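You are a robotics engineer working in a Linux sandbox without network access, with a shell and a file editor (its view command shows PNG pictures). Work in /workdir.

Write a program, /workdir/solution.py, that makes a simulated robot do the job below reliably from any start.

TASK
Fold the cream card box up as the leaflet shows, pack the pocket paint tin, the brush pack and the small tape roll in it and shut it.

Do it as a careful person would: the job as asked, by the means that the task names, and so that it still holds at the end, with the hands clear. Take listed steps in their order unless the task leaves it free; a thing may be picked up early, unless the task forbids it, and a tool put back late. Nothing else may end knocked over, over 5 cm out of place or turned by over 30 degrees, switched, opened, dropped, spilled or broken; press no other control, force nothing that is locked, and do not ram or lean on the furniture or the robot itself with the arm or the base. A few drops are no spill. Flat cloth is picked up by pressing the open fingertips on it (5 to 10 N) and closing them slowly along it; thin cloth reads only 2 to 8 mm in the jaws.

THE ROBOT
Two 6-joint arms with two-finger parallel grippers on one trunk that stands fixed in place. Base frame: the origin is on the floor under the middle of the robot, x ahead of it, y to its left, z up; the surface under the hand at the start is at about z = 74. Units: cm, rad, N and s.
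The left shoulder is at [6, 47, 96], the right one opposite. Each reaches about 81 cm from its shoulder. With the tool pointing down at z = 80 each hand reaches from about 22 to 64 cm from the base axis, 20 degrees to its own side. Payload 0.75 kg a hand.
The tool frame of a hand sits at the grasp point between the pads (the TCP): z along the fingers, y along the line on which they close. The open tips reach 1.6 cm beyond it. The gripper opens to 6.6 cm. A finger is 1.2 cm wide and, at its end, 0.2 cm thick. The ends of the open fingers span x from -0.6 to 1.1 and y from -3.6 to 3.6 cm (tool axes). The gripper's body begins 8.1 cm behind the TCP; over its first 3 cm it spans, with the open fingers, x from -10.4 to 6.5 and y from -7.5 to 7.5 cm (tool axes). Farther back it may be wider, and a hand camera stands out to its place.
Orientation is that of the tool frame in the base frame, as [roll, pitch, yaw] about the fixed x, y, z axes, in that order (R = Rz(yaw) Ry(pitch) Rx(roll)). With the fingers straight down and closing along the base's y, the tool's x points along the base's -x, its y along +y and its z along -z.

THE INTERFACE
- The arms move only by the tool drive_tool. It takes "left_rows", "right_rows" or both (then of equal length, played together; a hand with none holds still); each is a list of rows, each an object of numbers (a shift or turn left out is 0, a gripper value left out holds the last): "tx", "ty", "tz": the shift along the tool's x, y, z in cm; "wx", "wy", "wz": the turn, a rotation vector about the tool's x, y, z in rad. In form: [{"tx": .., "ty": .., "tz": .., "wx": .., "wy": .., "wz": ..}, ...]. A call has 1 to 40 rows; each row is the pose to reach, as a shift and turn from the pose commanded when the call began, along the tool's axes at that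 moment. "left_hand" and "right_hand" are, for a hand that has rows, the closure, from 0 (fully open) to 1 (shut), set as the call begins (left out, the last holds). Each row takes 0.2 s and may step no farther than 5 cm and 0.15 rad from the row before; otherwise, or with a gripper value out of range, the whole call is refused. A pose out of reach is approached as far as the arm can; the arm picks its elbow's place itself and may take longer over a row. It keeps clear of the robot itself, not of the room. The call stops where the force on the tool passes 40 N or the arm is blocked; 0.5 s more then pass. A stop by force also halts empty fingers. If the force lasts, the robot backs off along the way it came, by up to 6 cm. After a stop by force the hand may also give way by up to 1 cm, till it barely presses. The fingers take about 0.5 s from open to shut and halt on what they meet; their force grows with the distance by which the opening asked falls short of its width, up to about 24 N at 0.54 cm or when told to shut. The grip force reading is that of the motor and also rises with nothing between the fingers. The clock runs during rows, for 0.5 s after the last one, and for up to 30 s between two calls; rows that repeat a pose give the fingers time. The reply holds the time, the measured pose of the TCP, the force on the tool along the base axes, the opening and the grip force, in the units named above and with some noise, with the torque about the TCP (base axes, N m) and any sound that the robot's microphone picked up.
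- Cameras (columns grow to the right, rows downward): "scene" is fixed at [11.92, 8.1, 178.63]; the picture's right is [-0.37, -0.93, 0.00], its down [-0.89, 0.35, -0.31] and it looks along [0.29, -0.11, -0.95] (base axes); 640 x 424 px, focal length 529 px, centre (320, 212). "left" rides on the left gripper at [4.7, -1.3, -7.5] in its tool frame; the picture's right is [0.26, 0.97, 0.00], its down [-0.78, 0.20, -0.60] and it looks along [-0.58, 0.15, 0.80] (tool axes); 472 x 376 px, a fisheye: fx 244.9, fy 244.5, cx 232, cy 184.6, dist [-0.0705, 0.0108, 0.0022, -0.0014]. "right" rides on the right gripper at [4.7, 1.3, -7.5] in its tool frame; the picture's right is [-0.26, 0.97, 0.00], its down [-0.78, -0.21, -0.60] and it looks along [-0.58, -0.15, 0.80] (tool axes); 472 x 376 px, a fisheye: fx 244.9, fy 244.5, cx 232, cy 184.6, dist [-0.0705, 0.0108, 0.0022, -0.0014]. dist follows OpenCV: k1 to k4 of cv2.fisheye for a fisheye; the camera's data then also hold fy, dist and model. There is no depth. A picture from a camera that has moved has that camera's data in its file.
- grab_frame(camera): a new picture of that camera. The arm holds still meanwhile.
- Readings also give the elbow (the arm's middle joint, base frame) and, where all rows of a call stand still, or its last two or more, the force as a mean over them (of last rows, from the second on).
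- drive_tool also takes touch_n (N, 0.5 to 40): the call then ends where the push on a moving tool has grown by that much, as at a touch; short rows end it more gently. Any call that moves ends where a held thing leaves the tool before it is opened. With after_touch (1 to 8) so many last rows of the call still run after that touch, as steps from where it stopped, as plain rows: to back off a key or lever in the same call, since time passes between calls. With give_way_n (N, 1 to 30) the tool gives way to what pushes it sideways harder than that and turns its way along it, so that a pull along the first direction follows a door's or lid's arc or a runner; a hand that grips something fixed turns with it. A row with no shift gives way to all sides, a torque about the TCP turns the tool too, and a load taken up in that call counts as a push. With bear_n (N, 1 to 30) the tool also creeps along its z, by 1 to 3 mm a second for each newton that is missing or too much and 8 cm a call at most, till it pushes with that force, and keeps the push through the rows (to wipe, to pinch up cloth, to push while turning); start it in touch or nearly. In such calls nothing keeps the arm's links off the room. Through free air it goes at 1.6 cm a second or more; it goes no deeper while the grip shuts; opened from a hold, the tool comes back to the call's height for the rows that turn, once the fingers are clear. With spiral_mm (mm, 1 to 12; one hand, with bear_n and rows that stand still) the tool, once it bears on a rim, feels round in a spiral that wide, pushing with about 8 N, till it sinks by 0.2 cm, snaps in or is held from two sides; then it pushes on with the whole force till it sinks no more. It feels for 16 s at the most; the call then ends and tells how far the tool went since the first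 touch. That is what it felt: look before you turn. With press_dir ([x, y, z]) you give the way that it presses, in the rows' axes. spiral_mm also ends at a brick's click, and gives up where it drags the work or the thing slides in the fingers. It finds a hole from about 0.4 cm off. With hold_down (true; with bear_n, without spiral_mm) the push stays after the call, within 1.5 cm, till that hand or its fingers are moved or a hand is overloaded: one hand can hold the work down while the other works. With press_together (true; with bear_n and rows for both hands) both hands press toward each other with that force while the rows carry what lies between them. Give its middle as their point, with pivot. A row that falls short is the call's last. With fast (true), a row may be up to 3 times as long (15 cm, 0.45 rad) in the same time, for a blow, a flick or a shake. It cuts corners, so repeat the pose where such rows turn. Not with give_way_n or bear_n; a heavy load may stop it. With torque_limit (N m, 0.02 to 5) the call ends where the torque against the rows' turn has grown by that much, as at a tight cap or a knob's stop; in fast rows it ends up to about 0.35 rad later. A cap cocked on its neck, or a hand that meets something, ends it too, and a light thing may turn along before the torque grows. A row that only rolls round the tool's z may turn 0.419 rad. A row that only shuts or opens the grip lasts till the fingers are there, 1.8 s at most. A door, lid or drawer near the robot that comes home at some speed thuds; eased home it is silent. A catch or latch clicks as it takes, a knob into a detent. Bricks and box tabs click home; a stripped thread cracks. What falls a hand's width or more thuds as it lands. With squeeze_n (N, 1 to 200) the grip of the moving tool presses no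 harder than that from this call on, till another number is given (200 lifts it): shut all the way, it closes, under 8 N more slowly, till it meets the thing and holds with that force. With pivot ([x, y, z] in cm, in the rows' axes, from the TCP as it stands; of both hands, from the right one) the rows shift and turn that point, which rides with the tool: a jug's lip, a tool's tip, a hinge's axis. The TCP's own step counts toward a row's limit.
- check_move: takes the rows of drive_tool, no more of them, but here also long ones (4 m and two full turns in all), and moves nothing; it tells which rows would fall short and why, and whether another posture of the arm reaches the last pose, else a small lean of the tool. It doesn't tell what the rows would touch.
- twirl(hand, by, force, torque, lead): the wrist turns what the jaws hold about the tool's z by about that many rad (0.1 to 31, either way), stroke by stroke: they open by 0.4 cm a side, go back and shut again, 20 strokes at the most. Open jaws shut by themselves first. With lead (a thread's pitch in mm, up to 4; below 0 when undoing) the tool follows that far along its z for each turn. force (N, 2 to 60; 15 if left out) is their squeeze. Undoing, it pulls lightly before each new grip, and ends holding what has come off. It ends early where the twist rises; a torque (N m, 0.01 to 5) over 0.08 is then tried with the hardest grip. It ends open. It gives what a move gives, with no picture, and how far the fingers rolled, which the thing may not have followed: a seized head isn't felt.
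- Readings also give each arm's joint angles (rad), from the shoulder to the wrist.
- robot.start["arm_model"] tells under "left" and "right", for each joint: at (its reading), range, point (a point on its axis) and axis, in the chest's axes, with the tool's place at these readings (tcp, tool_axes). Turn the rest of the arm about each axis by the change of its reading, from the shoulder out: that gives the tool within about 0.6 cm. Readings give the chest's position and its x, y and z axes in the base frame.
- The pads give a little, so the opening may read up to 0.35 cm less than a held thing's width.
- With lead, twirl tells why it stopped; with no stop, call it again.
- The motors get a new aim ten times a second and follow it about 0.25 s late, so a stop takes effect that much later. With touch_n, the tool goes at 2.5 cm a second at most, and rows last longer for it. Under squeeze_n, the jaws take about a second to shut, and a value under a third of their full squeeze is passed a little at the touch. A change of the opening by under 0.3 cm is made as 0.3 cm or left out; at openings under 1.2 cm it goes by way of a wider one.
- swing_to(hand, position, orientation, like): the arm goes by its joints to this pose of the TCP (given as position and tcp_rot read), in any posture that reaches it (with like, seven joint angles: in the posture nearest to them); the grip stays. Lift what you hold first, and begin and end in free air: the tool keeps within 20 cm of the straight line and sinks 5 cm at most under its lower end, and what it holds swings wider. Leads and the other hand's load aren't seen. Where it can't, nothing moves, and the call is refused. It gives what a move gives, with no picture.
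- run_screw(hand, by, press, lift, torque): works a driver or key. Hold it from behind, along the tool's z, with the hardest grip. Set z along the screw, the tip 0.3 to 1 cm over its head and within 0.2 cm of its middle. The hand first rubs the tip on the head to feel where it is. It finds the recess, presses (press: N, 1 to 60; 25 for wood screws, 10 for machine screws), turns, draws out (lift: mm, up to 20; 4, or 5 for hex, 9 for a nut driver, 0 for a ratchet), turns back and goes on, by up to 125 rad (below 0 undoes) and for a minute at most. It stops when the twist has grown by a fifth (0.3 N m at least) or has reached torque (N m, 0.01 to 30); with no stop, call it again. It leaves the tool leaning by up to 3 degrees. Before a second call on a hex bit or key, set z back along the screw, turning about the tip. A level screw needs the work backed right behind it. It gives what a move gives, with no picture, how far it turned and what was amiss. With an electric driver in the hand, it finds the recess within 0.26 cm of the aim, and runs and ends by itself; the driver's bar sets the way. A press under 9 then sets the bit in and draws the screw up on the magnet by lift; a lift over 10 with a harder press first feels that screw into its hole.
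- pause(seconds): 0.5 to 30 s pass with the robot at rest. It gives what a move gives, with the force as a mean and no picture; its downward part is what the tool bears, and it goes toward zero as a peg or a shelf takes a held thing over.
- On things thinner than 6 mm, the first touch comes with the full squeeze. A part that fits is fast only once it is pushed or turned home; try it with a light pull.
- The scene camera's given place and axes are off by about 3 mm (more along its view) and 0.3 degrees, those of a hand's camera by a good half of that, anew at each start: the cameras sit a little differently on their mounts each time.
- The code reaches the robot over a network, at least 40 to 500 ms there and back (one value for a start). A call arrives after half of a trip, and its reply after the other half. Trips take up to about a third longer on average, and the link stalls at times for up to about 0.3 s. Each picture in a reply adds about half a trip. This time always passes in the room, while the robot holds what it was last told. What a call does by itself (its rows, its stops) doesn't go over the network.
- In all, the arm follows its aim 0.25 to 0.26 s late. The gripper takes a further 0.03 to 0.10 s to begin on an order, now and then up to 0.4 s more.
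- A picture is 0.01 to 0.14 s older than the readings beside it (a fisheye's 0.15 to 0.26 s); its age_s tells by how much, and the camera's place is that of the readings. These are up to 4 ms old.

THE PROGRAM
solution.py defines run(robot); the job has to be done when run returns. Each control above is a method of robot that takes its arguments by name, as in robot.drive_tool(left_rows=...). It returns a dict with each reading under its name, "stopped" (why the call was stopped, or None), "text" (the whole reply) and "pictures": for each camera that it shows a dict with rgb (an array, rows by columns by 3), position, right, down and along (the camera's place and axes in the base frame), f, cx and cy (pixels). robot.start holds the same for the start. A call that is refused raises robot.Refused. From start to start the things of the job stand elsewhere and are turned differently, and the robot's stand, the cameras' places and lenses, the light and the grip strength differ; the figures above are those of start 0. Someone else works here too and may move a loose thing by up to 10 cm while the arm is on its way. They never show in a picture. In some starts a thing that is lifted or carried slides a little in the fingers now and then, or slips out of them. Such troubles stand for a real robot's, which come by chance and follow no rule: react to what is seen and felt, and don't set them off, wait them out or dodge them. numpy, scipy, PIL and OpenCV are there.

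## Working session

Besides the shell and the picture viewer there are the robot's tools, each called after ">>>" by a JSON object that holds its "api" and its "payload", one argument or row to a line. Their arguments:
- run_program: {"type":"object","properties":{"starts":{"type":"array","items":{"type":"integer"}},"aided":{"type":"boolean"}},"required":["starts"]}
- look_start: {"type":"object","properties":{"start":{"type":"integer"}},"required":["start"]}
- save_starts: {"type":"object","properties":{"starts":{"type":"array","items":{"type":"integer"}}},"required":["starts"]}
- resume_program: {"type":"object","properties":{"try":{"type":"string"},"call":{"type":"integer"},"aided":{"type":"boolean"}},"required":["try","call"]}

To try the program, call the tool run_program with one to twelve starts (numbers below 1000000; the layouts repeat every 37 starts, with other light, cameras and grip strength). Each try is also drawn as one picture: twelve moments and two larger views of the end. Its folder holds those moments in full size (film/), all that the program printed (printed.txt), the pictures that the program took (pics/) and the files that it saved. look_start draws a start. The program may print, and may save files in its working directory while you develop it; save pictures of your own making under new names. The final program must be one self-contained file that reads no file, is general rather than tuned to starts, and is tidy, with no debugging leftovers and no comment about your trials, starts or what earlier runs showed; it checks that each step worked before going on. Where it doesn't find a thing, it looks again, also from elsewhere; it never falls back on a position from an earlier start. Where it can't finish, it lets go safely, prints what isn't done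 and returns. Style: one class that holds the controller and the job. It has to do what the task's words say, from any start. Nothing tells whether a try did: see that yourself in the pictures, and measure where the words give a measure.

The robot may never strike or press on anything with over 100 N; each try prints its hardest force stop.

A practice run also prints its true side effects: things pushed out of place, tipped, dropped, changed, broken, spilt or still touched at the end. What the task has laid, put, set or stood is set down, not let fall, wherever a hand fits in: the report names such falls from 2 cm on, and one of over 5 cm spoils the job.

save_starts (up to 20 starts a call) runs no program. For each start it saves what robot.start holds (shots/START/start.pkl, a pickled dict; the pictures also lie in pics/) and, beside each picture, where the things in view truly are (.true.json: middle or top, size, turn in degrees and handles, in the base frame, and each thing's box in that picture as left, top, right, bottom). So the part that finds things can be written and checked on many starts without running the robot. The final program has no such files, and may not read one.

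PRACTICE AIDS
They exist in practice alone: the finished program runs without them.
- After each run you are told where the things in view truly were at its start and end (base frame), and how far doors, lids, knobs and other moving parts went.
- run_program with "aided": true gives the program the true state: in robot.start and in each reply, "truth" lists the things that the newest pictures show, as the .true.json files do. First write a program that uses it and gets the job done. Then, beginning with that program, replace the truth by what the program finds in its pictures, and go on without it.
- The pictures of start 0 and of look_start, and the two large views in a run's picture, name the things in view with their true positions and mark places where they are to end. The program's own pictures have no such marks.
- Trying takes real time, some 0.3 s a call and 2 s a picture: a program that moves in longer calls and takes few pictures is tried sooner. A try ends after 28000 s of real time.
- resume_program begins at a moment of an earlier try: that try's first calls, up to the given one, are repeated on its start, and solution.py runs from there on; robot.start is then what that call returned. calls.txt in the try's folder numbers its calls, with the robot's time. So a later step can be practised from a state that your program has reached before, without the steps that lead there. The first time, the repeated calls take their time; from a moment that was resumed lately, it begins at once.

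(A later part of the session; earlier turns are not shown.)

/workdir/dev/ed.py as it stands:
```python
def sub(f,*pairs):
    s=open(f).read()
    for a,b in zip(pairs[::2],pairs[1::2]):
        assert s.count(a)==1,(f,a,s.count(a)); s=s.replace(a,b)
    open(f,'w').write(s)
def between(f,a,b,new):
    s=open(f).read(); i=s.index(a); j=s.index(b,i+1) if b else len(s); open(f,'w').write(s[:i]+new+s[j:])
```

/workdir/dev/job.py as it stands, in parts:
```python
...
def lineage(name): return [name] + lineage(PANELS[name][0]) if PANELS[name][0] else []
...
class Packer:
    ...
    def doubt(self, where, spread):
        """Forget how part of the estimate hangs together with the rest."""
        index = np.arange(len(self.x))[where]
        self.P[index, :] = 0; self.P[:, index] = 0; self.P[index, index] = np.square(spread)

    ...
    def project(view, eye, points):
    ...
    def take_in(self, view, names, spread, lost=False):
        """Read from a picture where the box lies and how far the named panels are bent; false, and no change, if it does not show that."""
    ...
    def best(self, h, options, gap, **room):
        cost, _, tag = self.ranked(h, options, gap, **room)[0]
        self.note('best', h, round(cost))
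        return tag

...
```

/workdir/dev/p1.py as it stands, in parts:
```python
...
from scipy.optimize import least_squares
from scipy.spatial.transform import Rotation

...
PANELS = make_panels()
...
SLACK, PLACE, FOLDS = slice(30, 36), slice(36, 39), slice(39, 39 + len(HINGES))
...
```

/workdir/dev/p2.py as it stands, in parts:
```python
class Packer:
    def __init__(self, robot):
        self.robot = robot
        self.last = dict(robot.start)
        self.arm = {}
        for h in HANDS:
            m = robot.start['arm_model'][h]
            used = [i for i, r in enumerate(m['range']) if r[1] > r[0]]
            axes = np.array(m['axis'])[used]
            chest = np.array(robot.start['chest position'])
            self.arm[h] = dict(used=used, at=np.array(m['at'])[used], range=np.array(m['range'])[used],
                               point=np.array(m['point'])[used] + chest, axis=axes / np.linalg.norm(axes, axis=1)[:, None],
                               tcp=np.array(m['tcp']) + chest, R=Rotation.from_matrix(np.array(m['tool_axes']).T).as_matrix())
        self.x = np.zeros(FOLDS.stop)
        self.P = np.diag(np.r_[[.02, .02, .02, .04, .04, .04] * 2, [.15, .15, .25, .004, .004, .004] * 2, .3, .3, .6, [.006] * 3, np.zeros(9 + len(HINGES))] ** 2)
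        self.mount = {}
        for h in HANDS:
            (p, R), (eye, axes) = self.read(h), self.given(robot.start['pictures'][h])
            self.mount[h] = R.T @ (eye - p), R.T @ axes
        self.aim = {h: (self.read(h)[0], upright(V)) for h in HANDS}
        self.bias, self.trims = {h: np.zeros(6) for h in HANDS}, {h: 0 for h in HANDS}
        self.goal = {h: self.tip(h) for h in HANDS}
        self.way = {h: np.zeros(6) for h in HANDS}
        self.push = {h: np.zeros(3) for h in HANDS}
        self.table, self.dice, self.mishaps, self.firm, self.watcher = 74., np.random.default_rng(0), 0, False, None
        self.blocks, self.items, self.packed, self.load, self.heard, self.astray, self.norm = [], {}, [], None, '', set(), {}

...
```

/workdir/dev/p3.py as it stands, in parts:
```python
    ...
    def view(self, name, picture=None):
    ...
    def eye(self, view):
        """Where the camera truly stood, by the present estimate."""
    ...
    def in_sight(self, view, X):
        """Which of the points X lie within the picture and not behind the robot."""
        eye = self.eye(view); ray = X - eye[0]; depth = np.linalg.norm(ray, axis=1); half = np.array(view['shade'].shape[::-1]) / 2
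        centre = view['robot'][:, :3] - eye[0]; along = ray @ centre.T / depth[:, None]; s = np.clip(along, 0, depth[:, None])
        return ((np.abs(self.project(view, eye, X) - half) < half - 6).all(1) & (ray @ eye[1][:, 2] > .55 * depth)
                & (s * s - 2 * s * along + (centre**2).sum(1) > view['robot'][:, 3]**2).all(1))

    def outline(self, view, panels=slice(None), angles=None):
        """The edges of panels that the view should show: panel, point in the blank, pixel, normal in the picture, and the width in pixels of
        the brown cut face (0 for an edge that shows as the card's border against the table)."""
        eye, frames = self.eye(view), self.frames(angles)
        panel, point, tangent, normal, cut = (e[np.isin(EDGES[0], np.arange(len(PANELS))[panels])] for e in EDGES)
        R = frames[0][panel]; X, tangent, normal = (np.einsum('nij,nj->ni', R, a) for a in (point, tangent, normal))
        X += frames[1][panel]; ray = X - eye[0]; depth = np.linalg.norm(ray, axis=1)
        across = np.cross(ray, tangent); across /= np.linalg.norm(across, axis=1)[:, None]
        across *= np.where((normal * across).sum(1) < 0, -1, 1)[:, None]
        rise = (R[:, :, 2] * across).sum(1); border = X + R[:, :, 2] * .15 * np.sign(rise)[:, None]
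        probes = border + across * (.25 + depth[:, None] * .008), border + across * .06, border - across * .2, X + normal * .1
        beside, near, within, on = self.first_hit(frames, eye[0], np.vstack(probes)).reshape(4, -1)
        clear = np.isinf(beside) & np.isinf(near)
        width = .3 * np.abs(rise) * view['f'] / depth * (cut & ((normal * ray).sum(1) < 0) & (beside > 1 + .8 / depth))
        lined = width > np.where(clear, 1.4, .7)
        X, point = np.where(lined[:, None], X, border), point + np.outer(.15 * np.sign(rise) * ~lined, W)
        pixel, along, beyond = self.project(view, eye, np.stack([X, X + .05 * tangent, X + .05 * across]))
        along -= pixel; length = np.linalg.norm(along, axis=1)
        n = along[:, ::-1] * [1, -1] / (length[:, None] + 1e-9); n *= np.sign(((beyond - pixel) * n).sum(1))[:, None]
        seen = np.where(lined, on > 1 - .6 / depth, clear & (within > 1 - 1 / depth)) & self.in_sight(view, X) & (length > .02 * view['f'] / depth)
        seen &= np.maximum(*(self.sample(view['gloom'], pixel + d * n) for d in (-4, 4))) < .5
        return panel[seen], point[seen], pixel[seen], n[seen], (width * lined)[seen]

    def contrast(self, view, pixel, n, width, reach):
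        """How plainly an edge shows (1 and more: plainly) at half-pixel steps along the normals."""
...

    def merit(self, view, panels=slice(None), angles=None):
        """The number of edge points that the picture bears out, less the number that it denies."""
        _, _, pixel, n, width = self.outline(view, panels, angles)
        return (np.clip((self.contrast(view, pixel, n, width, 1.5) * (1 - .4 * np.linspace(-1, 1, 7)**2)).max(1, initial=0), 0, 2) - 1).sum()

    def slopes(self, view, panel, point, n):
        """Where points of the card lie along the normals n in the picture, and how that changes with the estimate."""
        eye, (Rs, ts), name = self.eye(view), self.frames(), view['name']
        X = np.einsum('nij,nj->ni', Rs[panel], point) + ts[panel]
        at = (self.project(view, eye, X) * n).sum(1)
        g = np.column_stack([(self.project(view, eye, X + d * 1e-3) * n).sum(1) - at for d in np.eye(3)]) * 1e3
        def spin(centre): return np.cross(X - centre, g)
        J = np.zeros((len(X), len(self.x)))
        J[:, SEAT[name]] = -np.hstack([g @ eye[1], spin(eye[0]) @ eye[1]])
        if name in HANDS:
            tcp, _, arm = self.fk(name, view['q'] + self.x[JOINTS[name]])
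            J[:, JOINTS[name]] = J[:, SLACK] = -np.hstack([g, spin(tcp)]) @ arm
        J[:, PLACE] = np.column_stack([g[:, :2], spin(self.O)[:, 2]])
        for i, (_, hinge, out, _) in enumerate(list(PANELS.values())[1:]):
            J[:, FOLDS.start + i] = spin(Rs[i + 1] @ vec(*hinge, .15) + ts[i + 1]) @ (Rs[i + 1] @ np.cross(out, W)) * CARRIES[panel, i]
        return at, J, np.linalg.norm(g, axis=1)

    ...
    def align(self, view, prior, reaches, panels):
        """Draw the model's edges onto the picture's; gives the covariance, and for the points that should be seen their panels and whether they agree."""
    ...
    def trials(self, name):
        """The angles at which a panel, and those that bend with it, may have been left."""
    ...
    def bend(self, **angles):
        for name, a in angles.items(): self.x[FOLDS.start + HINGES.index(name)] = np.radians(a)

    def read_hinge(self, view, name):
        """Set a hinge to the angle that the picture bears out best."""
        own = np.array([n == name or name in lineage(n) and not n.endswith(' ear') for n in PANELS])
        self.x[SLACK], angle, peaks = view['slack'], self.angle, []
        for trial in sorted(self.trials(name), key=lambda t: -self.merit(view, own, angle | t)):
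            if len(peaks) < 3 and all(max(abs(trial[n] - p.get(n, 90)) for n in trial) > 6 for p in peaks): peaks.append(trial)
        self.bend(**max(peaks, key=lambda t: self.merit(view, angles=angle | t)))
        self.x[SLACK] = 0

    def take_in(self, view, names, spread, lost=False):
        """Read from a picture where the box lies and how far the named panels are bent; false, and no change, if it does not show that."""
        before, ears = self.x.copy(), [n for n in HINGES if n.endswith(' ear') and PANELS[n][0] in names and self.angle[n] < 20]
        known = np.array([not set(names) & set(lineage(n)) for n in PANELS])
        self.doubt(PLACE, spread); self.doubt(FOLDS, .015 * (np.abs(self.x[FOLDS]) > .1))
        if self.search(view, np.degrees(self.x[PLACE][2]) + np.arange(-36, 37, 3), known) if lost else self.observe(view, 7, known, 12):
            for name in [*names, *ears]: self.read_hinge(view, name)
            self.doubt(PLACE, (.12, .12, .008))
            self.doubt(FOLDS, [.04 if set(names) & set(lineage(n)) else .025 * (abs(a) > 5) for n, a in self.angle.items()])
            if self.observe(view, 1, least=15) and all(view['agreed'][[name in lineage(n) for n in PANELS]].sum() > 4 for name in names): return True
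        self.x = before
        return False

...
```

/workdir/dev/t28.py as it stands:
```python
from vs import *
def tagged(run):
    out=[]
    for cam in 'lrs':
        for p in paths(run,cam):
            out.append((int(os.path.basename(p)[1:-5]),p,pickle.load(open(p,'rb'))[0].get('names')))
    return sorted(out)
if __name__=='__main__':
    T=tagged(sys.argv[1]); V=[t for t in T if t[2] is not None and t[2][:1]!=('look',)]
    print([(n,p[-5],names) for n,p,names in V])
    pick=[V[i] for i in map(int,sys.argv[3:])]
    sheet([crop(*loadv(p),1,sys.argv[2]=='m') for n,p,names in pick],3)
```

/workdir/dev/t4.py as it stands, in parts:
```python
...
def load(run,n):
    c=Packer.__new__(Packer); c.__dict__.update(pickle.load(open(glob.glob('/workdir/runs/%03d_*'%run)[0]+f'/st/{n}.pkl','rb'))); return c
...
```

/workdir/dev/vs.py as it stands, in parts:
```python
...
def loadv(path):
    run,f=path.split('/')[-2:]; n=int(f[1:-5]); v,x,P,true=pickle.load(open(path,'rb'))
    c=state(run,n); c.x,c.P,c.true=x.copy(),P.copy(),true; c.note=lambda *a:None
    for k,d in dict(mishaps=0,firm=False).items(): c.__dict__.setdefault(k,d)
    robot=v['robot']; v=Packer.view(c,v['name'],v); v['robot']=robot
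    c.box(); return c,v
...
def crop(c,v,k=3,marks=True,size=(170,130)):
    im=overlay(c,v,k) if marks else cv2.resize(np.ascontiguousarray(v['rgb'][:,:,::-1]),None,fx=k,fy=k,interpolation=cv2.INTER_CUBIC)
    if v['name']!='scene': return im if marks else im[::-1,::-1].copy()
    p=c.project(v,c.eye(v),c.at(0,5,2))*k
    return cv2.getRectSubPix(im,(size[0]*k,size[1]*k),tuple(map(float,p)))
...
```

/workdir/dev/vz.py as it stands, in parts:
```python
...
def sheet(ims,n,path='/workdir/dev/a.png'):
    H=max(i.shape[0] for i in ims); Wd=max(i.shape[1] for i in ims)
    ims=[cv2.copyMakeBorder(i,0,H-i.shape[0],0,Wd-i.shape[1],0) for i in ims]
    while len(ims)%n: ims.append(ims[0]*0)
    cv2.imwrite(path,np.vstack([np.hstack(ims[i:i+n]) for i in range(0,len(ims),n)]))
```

```bash
cd /workdir/dev; cat vs.py vz.py t29.py; ls ../runs | grep -E '^0(49|50)' | tr '\n' ' '; (timeout 500 python3 t30.py survey 050_start3 050_start5 > o1.txt 2>&1 &  timeout 500 python3 t30.py survey 049_start18 > o2.txt 2>&1; wait); cat o1.txt o2.txt
```

```text
"""saved views with truth"""
from t20 import *
from vz import *
import glob
def loadv(path):
    run,f=path.split('/')[-2:]; n=int(f[1:-5]); v,x,P,true=pickle.load(open(path,'rb'))
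    c=state(run,n); c.x,c.P,c.true=x.copy(),P.copy(),true; c.note=lambda *a:None
    for k,d in dict(mishaps=0,firm=False).items(): c.__dict__.setdefault(k,d)
    robot=v['robot']; v=Packer.view(c,v['name'],v); v['robot']=robot
    c.box(); return c,v
def paths(run,cam): return sorted(glob.glob(f'/workdir/runs/{run}/v*{cam}.pkl'),key=lambda p:int(os.path.basename(p)[1:-5]))
def crop(c,v,k=3,marks=True,size=(170,130)):
    im=overlay(c,v,k) if marks else cv2.resize(np.ascontiguousarray(v['rgb'][:,:,::-1]),None,fx=k,fy=k,interpolation=cv2.INTER_CUBIC)
    if v['name']!='scene': return im if marks else im[::-1,::-1].copy()
    p=c.project(v,c.eye(v),c.at(0,5,2))*k
    return cv2.getRectSubPix(im,(size[0]*k,size[1]*k),tuple(map(float,p)))
if __name__=='__main__':
    ims=[]
    for a in sys.argv[2:]:
        run,n=a.split('/'); c,v=loadv(min(paths('049_start'+run,n[-1]),key=lambda p:abs(int(os.path.basename(p)[1:-5])-int(n[:-1]))))
        ims.append(crop(c,v,2 if n[-1]=='s' else 1,sys.argv[1]=='m',(260,200)))
    sheet(ims,3)
from job import *
def overlay(c,v,k=1,angles=None):
    im=cv2.resize(np.ascontiguousarray(v['rgb'][:,:,::-1]),None,fx=k,fy=k,interpolation=cv2.INTER_CUBIC)
    c.x[SLACK]=v.get('slack',0); panel,pt,px,n,w=c.outline(v,angles=angles); c.x[SLACK]=0
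    if len(px):
        s=c.contrast(v,px,n,w,1).max(1)
        for p,cl,x in zip(px,w==0,s):
            cv2.circle(im,tuple(np.round((p+.5)*k-.5).astype(int)),1,((0,200,0) if x>1 else (0,0,255)) if cl else ((255,128,0) if x>1 else (255,0,255)),-1)
    return im if v['name']=='scene' else im[::-1,::-1].copy()
def sheet(ims,n,path='/workdir/dev/a.png'):
    H=max(i.shape[0] for i in ims); Wd=max(i.shape[1] for i in ims)
    ims=[cv2.copyMakeBorder(i,0,H-i.shape[0],0,Wd-i.shape[1],0) for i in ims]
    while len(ims)%n: ims.append(ims[0]*0)
    cv2.imwrite(path,np.vstack([np.hstack(ims[i:i+n]) for i in range(0,len(ims),n)]))
from t28 import *
def zoom(c,v,names,k=4,size=(118,94),marks=False):
    X=np.mean([c.panel_block(n)[0] for n in names],0); p=c.project(v,c.eye(v),X)
    im=overlay(c,v,k) if marks else cv2.resize(np.ascontiguousarray(v['rgb'][:,:,::-1]),None,fx=k,fy=k,interpolation=cv2.INTER_CUBIC)
    if marks and v['name']!='scene': im=im[::-1,::-1].copy()
    im=cv2.getRectSubPix(im,(size[0]*k,size[1]*k),tuple(map(float,(p+.5)*k)))
    im=im[::-1,::-1].copy() if v['name']!='scene' else im
    cv2.putText(im,' '.join(f'{SH[n]}={c.angle[n]:.0f}' for n in names),(5,15),0,.5,(0,255,255),1)
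    return im
if __name__=='__main__':
    ims=[]
    for run in sys.argv[2:]:
        for n,p,names in tagged(run):
            if names and names[0]!='look' and sys.argv[1] in names[0]: ims.append(zoom(*loadv(p),names))
    sheet(ims[:12],4)
049_start1 049_start10 049_start12 049_start16 049_start18 049_start3 049_start5 049_start7 050_start1 050_start10 050_start12 050_start16 050_start2 050_start3 050_start5 050_start7 start3 122l [-0.18  0.29 -0.08] 106/135 104/135  0.9s
start3 149l [-0.13  0.21  0.34] 132/189 127/187  0.6s
start3 165l [-0.04  0.23  0.95] 185/205 186/204  0.2s
start3 183l [-0.08  0.22  0.17] 153/181 151/180  0.7s
start3 210l [-0.07  0.25  0.55] 158/179 161/179  0.2s
start3 225l [-0.13  0.29  0.46] 156/180 160/180  0.2s
start3 258l [-0.13 -0.09  0.5 ] 62/68 116/132 F=0-1 fb=0+4 0.7s
start3 307l [-0.07 -0.06  0.54] 66/71 145/161 F=93-2 0.7s
start3 322l [-0.18  0.37  0.25] 188/210 181/207  0.2s
start3 366l [-0.12  0.41  0.23] 160/178 278/327 N=94+3 0.8s
start3 381l [0.07 0.27 0.26] 242/285 242/283 N=94+5 0.9s
start3 401r [-0.15 -0.18  0.52] 189/228 190/239 nf=85-0 1.0s
start3 421l [0.24 0.04 0.39] 171/244 172/236 N=76+5 nb=95-2 1.0s
start3 441r [-0.24  0.11  1.03] 96/112 116/133 ff=82-1 0.9s
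start3 461l [ 0.23 -0.13  1.01] 115/134 135/153 fb=95-2 0.4s
start3 476l [-0.1   0.21  0.62] 203/226 198/224  0.2s
start3 516r NO [0.53 0.8  0.92] 56/65 149/208 fr=54-54 rim=18-19 in=20-4 N=76+0 F=76-0 1.1s
start3 537r [-0.32  0.19  0.97] 53/59 218/285 fr=54-5 rim=18+21 in=20+60 N=92+6 nf=89-4 F=76-0 1.3s
start3 555r [-0.38 -0.39  0.45] 64/73 197/266 fr=53-4 rim=18+20 in=20+60 N=92+7 nb=95-4 F=92-1 ff=89-7 1.4s
start3 589r [-0.19 -0.16  0.22] 60/71 213/278 fr=55+3 rim=53-30 in=40+36 N=92+6 F=92-0 1.6s
start3 623r [-0.05  0.02  0.38] 57/67 218/283 fr=55+1 rim=53-24 in=40+37 N=91+5 F=91-1 1.3s
start3 656r [-0.26 -0.12  0.63] 60/73 218/291 fr=55+3 rim=53-31 in=40+36 N=91+5 F=91-1 1.6s
start3 690r [-0.27  0.04  0.88] 60/74 228/287 fr=55+1 rim=53-24 in=40+37 N=91+6 F=91-1 1.5s
start3 726r [-0.13  0.07  0.24] 63/78 213/293 fr=55+1 rim=53-24 in=40+36 N=91+5 F=91-1 1.6s
start3 760r [-0.21 -0.12  0.74] 58/65 219/283 fr=55+4 rim=53-31 in=40+36 N=90+6 F=91-1 1.4s
start3 794r [-0.09 -0.05  1.15] 56/66 215/285 fr=55+2 rim=53-24 in=39+38 N=90+5 F=90-0 1.6s
start5 111l [-0.09  0.18  0.18] 135/155 137/155  0.2s
start5 138l [-0.19  0.2   0.63] 186/204 185/204  0.2s
start5 154l [-0.01  0.04  0.59] 173/202 173/202  0.2s
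start5 181l [-0.04  0.17  0.32] 158/175 155/175  0.1s
start5 196l [-0.07  0.13  0.02] 157/186 156/185  0.7s
start5 211l [-0.06  0.07  0.32] 153/185 151/185  0.7s
start5 258l [-0.07 -0.05  0.62] 70/73 143/164 F=93-2 0.8s
start5 273l [-0.01  0.18  0.15] 175/197 172/196  0.2s
start5 318l [-0.09  0.16 -0.2 ] 175/195 302/339 N=93+2 0.7s
start5 333l [0.   0.26 0.7 ] 227/311 232/311 N=93+5 0.9s
start5 348l [0.27 0.08 0.02] 177/259 200/290 N=93+7 0.8s
start5 368r NO [1.84 0.58 1.9 ] 138/217 139/230 nf=84-118 1.0s
start5 388l [-0.03 -0.07 -0.21] 183/248 190/259 N=81+4 nb=95-0 1.0s
start5 404l [-0.05  0.14  0.35] 163/231 151/231  0.8s
start5 419l [-0.1   0.16  0.47] 168/241 162/241  0.8s
start5 423r [ 0.17 -0.29  0.4 ] 103/115 126/136 ff=-37+0 0.4s
start5 444r [ 0.19 -0.26  0.51] 101/110 115/130 ff=84-1 0.4s
start5 464l [0.03 0.05 0.4 ] 108/131 122/145 fb=94-1 0.9s
start5 480l [-0.05  0.12  0.14] 197/241 191/241  0.8s
start5 520r [ 0.19 -0.   -0.27] 39/41 181/206 fr=53-3 rim=20+20 in=20+60 N=78+14 F=79-2 1.7s
start5 541r [ 0.22 -0.02 -0.01] 45/47 193/268 fr=53-1 rim=20-16 in=20+18 N=92+3 F=79-1 1.3s
start5 559r [-0.08 -0.39 -0.18] 52/57 195/230 fr=52-4 rim=20+21 in=19+61 N=92+5 F=92-1 ff=89-5 1.3s
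start5 609r [-0.01 -0.34 -0.17] 61/64 218/263 fr=53+5 rim=51-30 in=45+31 N=92+5 F=92-0 1.2s
start5 643r [ 0.42 -0.14  0.46] 66/77 233/296 fr=53+1 rim=51-19 in=45+33 N=91-1 F=91+3 1.2s
start5 677r [ 0.2  -0.13  0.75] 62/70 229/288 fr=53+1 rim=51-22 in=45+33 N=91+1 F=91+2 1.2s
start5 711r [ 0.36 -0.22  0.24] 54/60 237/279 fr=53+2 rim=51-22 in=45+32 N=91+1 F=91+3 1.3s
start5 745r [-0.09 -0.58  0.04] 59/66 237/268 fr=53+6 rim=51-26 in=45+31 N=91+5 nb=95-4 F=91-0 1.2s
start5 779r [ 0.32 -0.14  0.64] 55/60 226/282 fr=53+1 rim=51-19 in=45+33 N=90+1 F=90+2 1.2s
start5 813r [ 0.04 -0.3   0.62] 51/53 202/254 fr=53+2 rim=51-19 in=45+33 N=90+4 F=90-0 1.2s
```

```bash
cd /workdir/dev; cat o2.txt; cat > t31.py <<'E'
from t28 import *
ims=[]
for a in sys.argv[2:]:
    run,n=a.split('/'); c,v=loadv(f'/workdir/runs/{run}/v{int(n[:-1]):03d}{n[-1]}.pkl')
    k=int(sys.argv[1]); ims+= [crop(c,v,k,False),crop(c,v,k,True)]
sheet(ims,2)
E
python3 t31.py 2 050_start3/537r
```

```text
(no output)
```

View /workdir/dev/a.png

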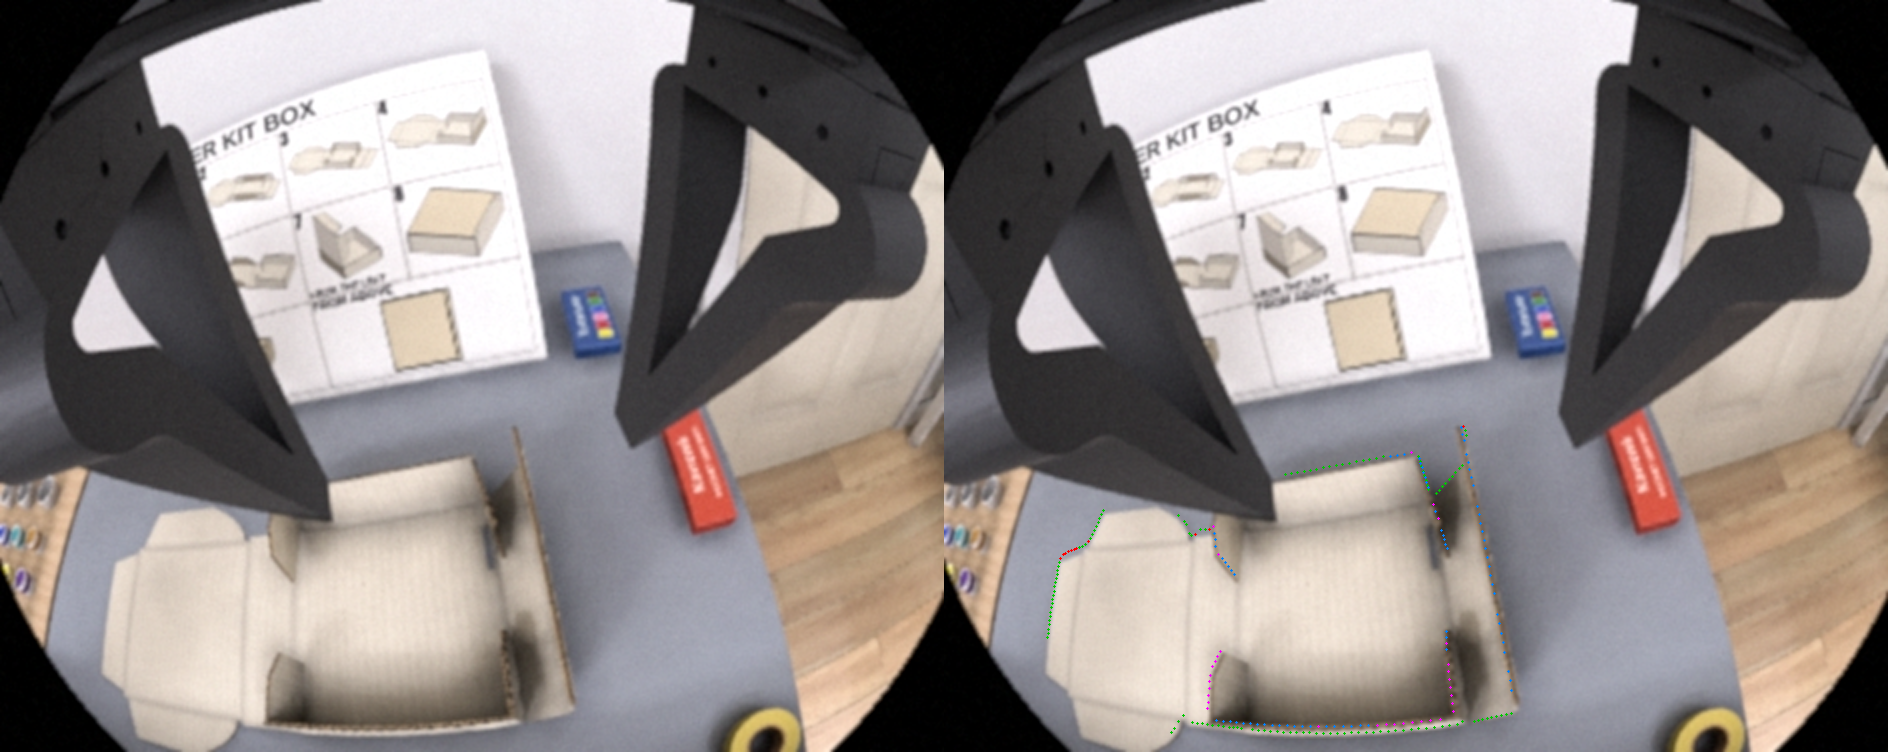

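```bash
cd /workdir/dev; cat > t32.py <<'E'
"""raw | fitted overlay, zoomed on the box"""
from t30 import *
def win(c,v,im,k,size,at=(0,-2,2)):
    p=c.project(v,c.eye(v),c.at(*at))
    if v['name']!='scene': im=im[::-1,::-1].copy()
    im=cv2.getRectSubPix(im,(size[0]*k,size[1]*k),tuple(map(float,(p+.5)*k)))
    return im[::-1,::-1].copy() if v['name']!='scene' else im
if __name__=='__main__':
    ims=[]; k=int(sys.argv[1])
    for a in sys.argv[2:]:
        run,n=a.split('/'); p=f'/workdir/runs/{run}/v{int(n[:-1]):03d}{n[-1]}.pkl'
        ok,d,line,c,v,names=one(run,int(n[:-1]),p); print(line)
        ims+=[win(c,v,crop(c,v,k,m),k,(880//k,720//k)) for m in (False,True)]
    sheet(ims,2)
E
cat > t30.py <<'E'
"""replay surveys: prior = truth at the last survey of this run (pose: truth+noise)"""
from t28 import *
import time
def freeze(c): c.doubt(slice(0,30),0)
def one(run,n,p):
    rng=np.random.default_rng(n); raw=pickle.load(open(p,'rb')); names=raw[0]['names']; look=names[:1]==('look',)
    c,v=loadv(p); true=c.x.copy(); freeze(c); names=[k for k in names if k!='look']
    if 'front' in names: names=[k for k in names if k!='inner']
    if 'back' in names: names=[k for k in names if k!='lid']
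    x0=raw[1]
    for i,h in enumerate(HINGES):
        if set(names)&set(lineage(h)): c.x[FOLDS.start+i]=x0[FOLDS.start+i]
    sp=(.35,.35,.02) if look else (.9,.9,.05)
    c.x[PLACE]+=rng.normal(size=3)*sp
    notes=[]; c.note=lambda *a:notes.append(f'{a[2]}/{a[3]}'); t=time.time()
    ok=c.take_in(v,names,sp); d=c.x-true
    err={SH[h]:f'{np.degrees(true[FOLDS.start+i]):.0f}{np.degrees(d[FOLDS.start+i]):+.0f}' for i,h in enumerate(HINGES) if abs(np.degrees(d[FOLDS.start+i]))>3.5 or h in names}
    line=f"{run[4:]} {n}{p[-5]} {'' if ok else 'NO '}{np.round(d[PLACE]*[1,1,57.3],2)} {' '.join(notes)} {' '.join(k+'='+e for k,e in err.items())} {time.time()-t:.1f}s"
    return ok,d,line,c,v,names
def run_one(run,kind='survey',verbose=True):
    out=[]
    for n,p,names in tagged(run):
        if names is None or (names[:1]==('look',))!=(kind=='look'): continue
        out.append(one(run,n,p))
        if verbose: print(out[-1][2])
    return out
if __name__=='__main__':
    for run in sys.argv[2:]: run_one(run,sys.argv[1])
E
python3 t32.py 4 050_start3/555r
```

```text
start3 555r [-0.27 -0.16  0.36] 61/67 211/265 fr=53-6 rim=18+24 in=20+60 N=92+6 F=92-1 ff=89-7 1.3s
```

View /workdir/dev/a.png

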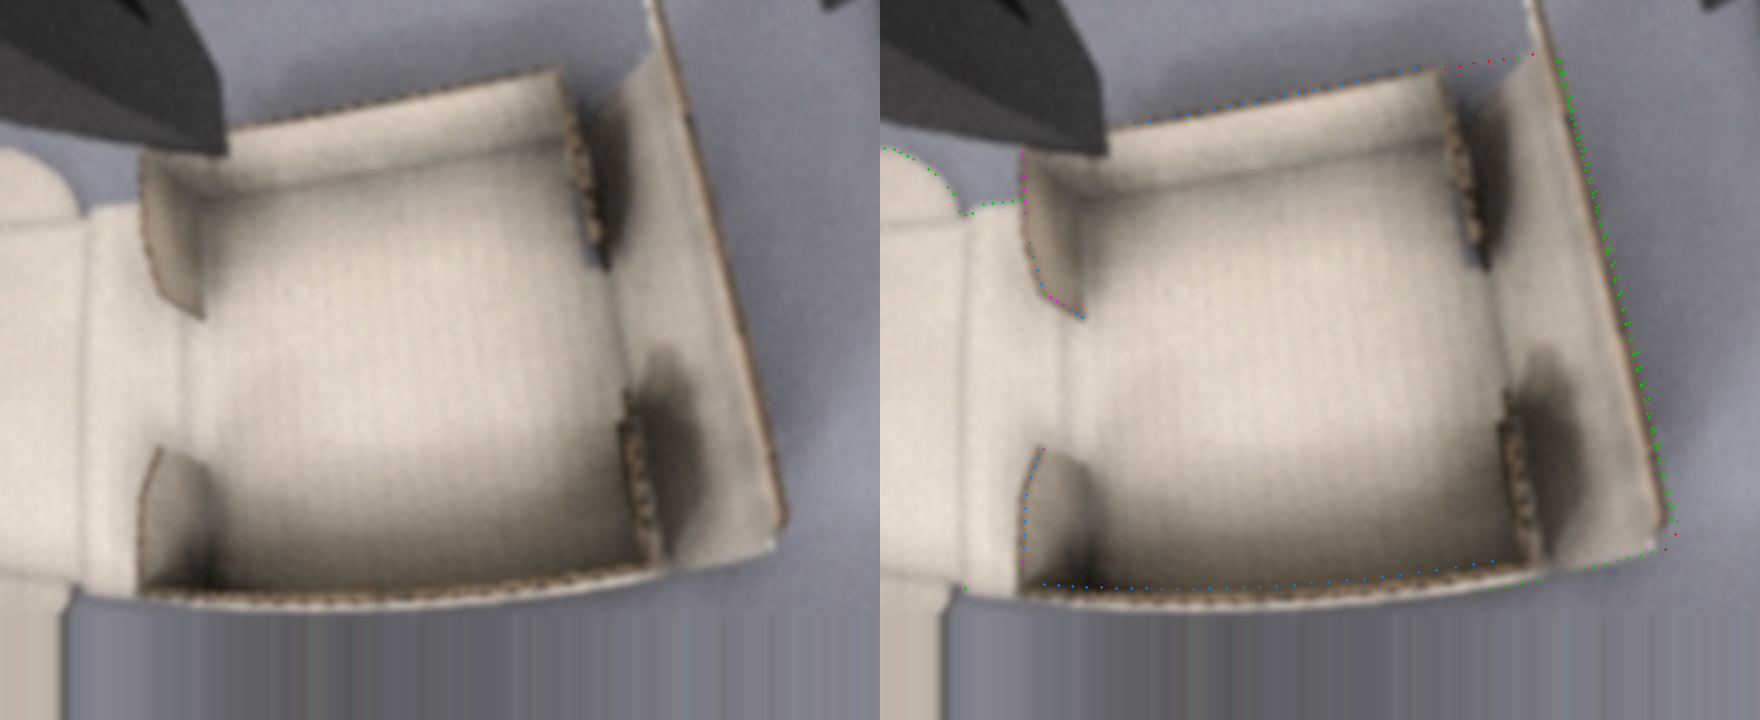

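```bash
cd /workdir/dev; cat ed.py; python3 - <<'E'
from ed import sub, between
between('p3.py','    def merit(self','    def slopes(','''    def merit(self, view, panels=slice(None), angles=None, reach=1.5):
        """The number of edge points that the picture bears out, less the number that it denies; edges that fall together count once."""
        _, _, pixel, n, width = self.outline(view, panels, angles)
        strength = (self.contrast(view, pixel, n, width, reach) * (1 - .4 * np.linspace(-1, 1, int(4 * reach + 1))**2)).max(1, initial=0)
        return ((np.clip(strength, 0, 2) - 1) / np.exp(-cdist(pixel, pixel, 'sqeuclidean') / 14).sum(1)).sum()

''')
between('p3.py','    def read_hinge(self','    def take_in(','''    def read_hinge(self, view, name):
        """Set a hinge to the angle that the picture bears out best."""
        own = np.array([n == name or name in lineage(n) and not n.endswith(' ear') for n in PANELS])
        self.x[SLACK], angle, peaks, fits, trials = view['slack'], self.angle, [], [], self.trials(name)
        for trial in sorted(trials, key=lambda t: -self.merit(view, own, angle | t, 1.5 + (len(t) > 1))):
            if len(peaks) < 3 * len(trials[0]) and all(max(abs(trial[n] - p.get(n, 90)) for n in trial) > 7 for p in peaks): peaks.append(trial)
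        before = self.x.copy(); self.doubt(FOLDS, .04 * own[1:])
        for peak in peaks:
            self.x = before.copy(); self.bend(**peak)
            self.align(view, self.x.copy(), (3, 3), own)
            fits.append((self.merit(view), self.x[FOLDS]))
        self.x = before; self.x[FOLDS], self.x[SLACK] = max(fits, key=lambda f: f[0])[1], 0

''')
sub('p1.py','from scipy.spatial.transform','from scipy.spatial.distance import cdist\nfrom scipy.spatial.transform')
E
./mk; (timeout 500 python3 t30.py survey 050_start3 | tail -n 20 > o1.txt 2>&1 &  timeout 500 python3 t30.py survey 050_start5 | tail -n 20 > o2.txt 2>&1; wait); cat o1.txt o2.txt
```

```text
def sub(f,*pairs):
    s=open(f).read()
    for a,b in zip(pairs[::2],pairs[1::2]):
        assert s.count(a)==1,(f,a,s.count(a)); s=s.replace(a,b)
    open(f,'w').write(s)
def between(f,a,b,new):
    s=open(f).read(); i=s.index(a); j=s.index(b,i+1) if b else len(s); open(f,'w').write(s[:i]+new+s[j:])
start3 258l [-0.07 -0.07  0.54] 61/68 114/132 F=0-1 fb=0+4 0.8s
start3 307l [-0.06 -0.09  0.55] 68/71 145/161 F=93-2 0.9s
start3 322l [-0.1   0.4   0.27] 182/207 183/203  0.4s
start3 366l [-0.13  0.43  0.23] 157/178 278/327 N=94+3 1.1s
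start3 381l [0.05 0.25 0.26] 236/286 240/282 N=94+5 1.1s
start3 401r [-0.21 -0.18  0.54] 187/228 194/239 nf=85-0 1.2s
start3 421l [0.2  0.16 0.37] 165/245 171/242 N=76+5 nb=95-2 1.3s
start3 441r [-0.31  0.12  1.06] 93/111 109/133 ff=82-1 1.0s
start3 461l [ 0.27 -0.15  1.03] 116/134 130/153 fb=95-2 0.4s
start3 476l [-0.14  0.24  0.61] 202/226 202/224  0.4s
start3 516r NO [1.16 0.44 0.71] 60/64 147/203 fr=54-54 rim=18-19 in=20-4 N=76+0 F=76-0 1.7s
start3 537r [-0.14  0.23  0.99] 49/56 183/241 fr=54-1 rim=18-16 in=20+19 N=92+6 F=76-83 1.8s
start3 555r [-0.26 -0.08  0.28] 61/67 171/226 fr=53-2 rim=18-16 in=20+24 N=92+6 F=92-1 ff=89-7 1.7s
start3 589r [-0.12 -0.05  0.2 ] 62/72 213/277 fr=55+1 rim=53-24 in=40+36 N=92+5 F=92-1 1.6s
start3 623r [-0.02 -0.04  0.46] 62/70 201/285 fr=55+3 rim=53-30 in=40+36 N=91+5 F=91-0 1.7s
start3 656r [-0.17 -0.12  0.65] 60/69 211/287 fr=55+3 rim=53-31 in=40+37 N=91+5 F=91-0 2.0s
start3 690r [-0.27 -0.05  0.94] 61/74 222/285 fr=55+3 rim=53-30 in=40+37 N=91+6 F=91-1 2.1s
start3 726r [-0.23 -0.03  0.19] 65/78 230/291 fr=55+3 rim=53-32 in=40+36 N=91+5 F=91-1 2.0s
start3 760r [-0.12 -0.12  0.73] 57/64 217/282 fr=55+3 rim=53-30 in=40+37 N=90+6 F=91-1 1.7s
start3 794r [-0.26 -0.3   1.3 ] 63/72 226/293 fr=55+5 rim=53-28 in=39+35 N=90+5 F=90-0 1.7s
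start5 333l [-0.01  0.26  0.7 ] 209/281 231/311 N=93+5 1.0s
start5 348l [ 0.16  0.2  -0.03] 174/260 202/289 N=93+7 1.0s
start5 368r NO [-0.7  -1.42  3.57] 140/217 132/230 nf=84-118 1.3s
start5 388l [-0.01 -0.03 -0.2 ] 188/248 182/258 N=81+4 nb=95-0 1.0s
start5 404l [-0.05  0.16  0.36] 168/231 151/231  1.1s
start5 419l [-0.11  0.17  0.48] 165/241 163/241  1.1s
start5 423r [ 0.2  -0.28  0.38] 105/115 126/136 ff=-37+0 0.4s
start5 444r [ 0.14 -0.33  0.55] 100/110 119/130 ff=84-0 0.5s
start5 464l [0.07 0.09 0.41] 106/131 120/145 fb=94-1 1.0s
start5 480l [-0.09  0.12  0.12] 192/241 191/241  0.9s
start5 520r [ 0.12 -0.18 -0.2 ] 40/41 169/210 fr=53+5 rim=20-16 in=20+9 N=78+15 F=79-1 2.1s
start5 541r [ 0.09 -0.06 -0.07] 45/49 225/261 fr=53-0 rim=20-16 in=20+17 N=92+4 F=79-1 1.7s
start5 559r [-0.05 -0.36 -0.19] 52/57 152/189 fr=52-6 rim=20-15 in=19+29 N=92+5 F=92-1 ff=89-4 1.6s
start5 609r [ 0.01 -0.44 -0.08] 57/64 225/262 fr=53+5 rim=51-28 in=45+30 N=92+5 F=92-0 1.5s
start5 643r [ 0.39 -0.15  0.45] 66/77 218/282 fr=53+3 rim=51-30 in=45+36 N=91-0 F=91+3 1.6s
start5 677r [ 0.32 -0.18  0.91] 58/69 228/286 fr=53+3 rim=51-27 in=45+35 N=91+0 F=91+3 1.9s
start5 711r [ 0.31 -0.27  0.28] 57/60 225/280 fr=53+3 rim=51-29 in=45+34 N=91+1 F=91+2 1.7s
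start5 745r [-0.15 -0.55 -0.01] 57/66 229/258 fr=53+7 rim=51-35 in=45+35 N=91+5 F=91-1 1.6s
start5 779r [ 0.32 -0.07  0.65] 55/61 231/281 fr=53+1 rim=51-21 in=45+31 N=90+1 F=90+2 1.7s
start5 813r [ 0.01 -0.43  0.67] 51/55 225/267 fr=53+5 rim=51-30 in=45+33 N=90+4 F=90-0 1.6s
```

```bash
cd /workdir/dev; python3 t31.py 2 050_start5/368r 050_start3/516r
```

```text
(no output)
```

View /workdir/dev/a.png

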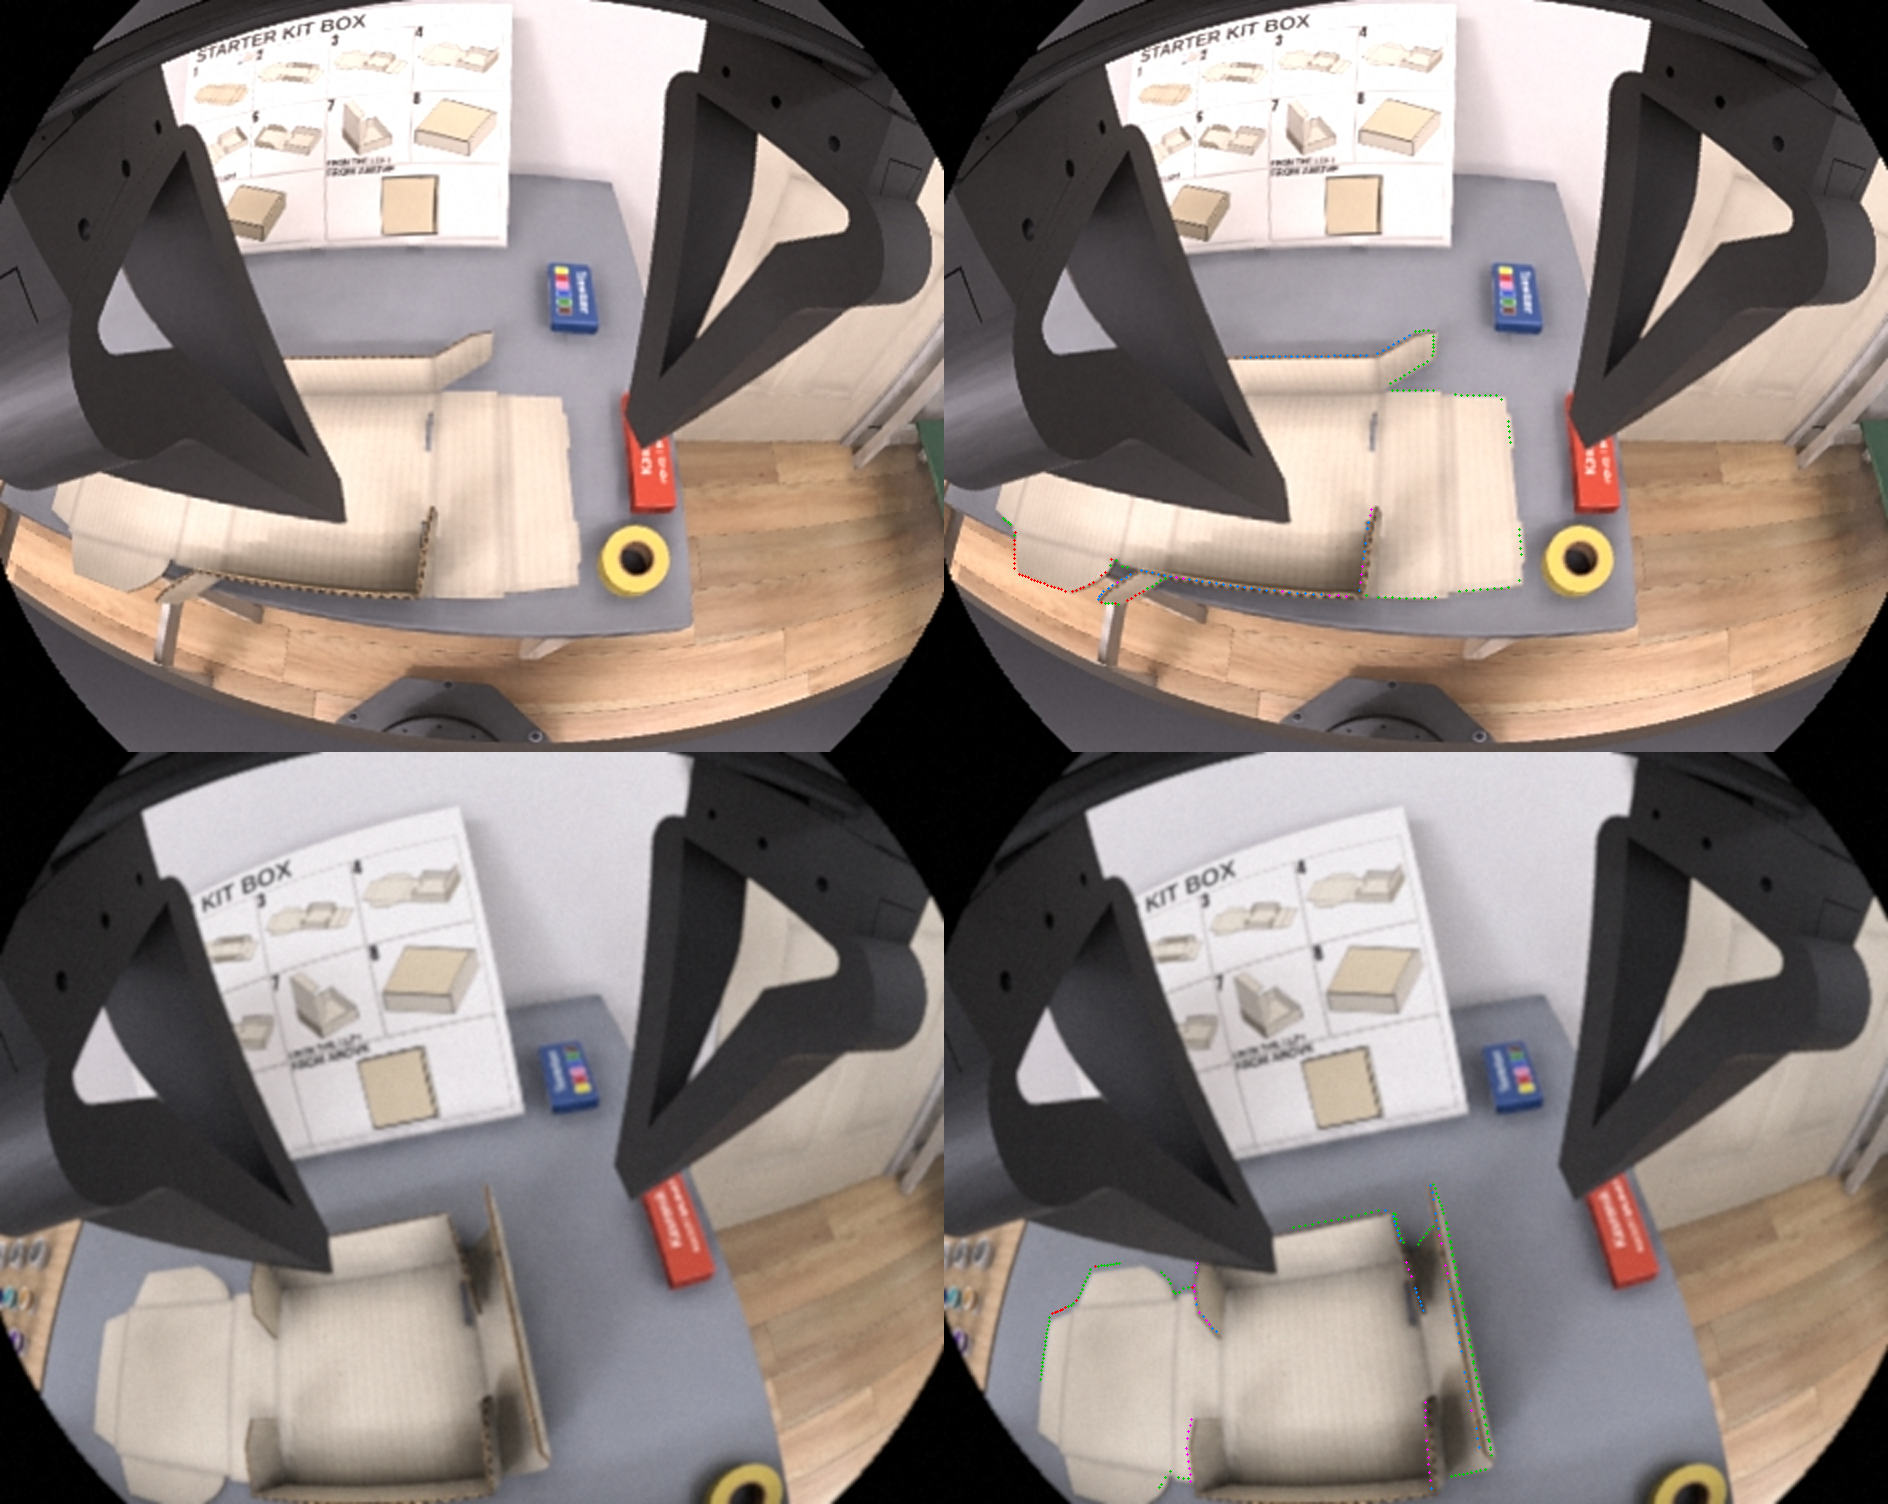

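```bash
cd /workdir/dev; python3 - <<'E'
from ed import sub, between
sub('p3.py','''        seen = np.where(lined, on > 1 - .6 / depth, clear & (within > 1 - 1 / depth))''','''        clear &= eye[0][0] + ray[:, 0] * (self.table - eye[0][2]) / ray[:, 2] > self.near + .4
        seen = np.where(lined, on > 1 - .6 / depth, clear & (within > 1 - 1 / depth))''','> .55 * depth)','> .5 * depth)')
sub('p2.py','''self.table, self.dice, self.mishaps, self.firm, self.watcher = 74., ''','''self.table, self.near, self.dice, self.mishaps, self.firm, self.watcher = 74., 0., ''')
E
./mk; python3 t32.py 4 050_start5/368r
```

```text
start5 368r NO [-0.7  -1.42  3.57] 130/173 130/185 nf=84-118 1.2s
```

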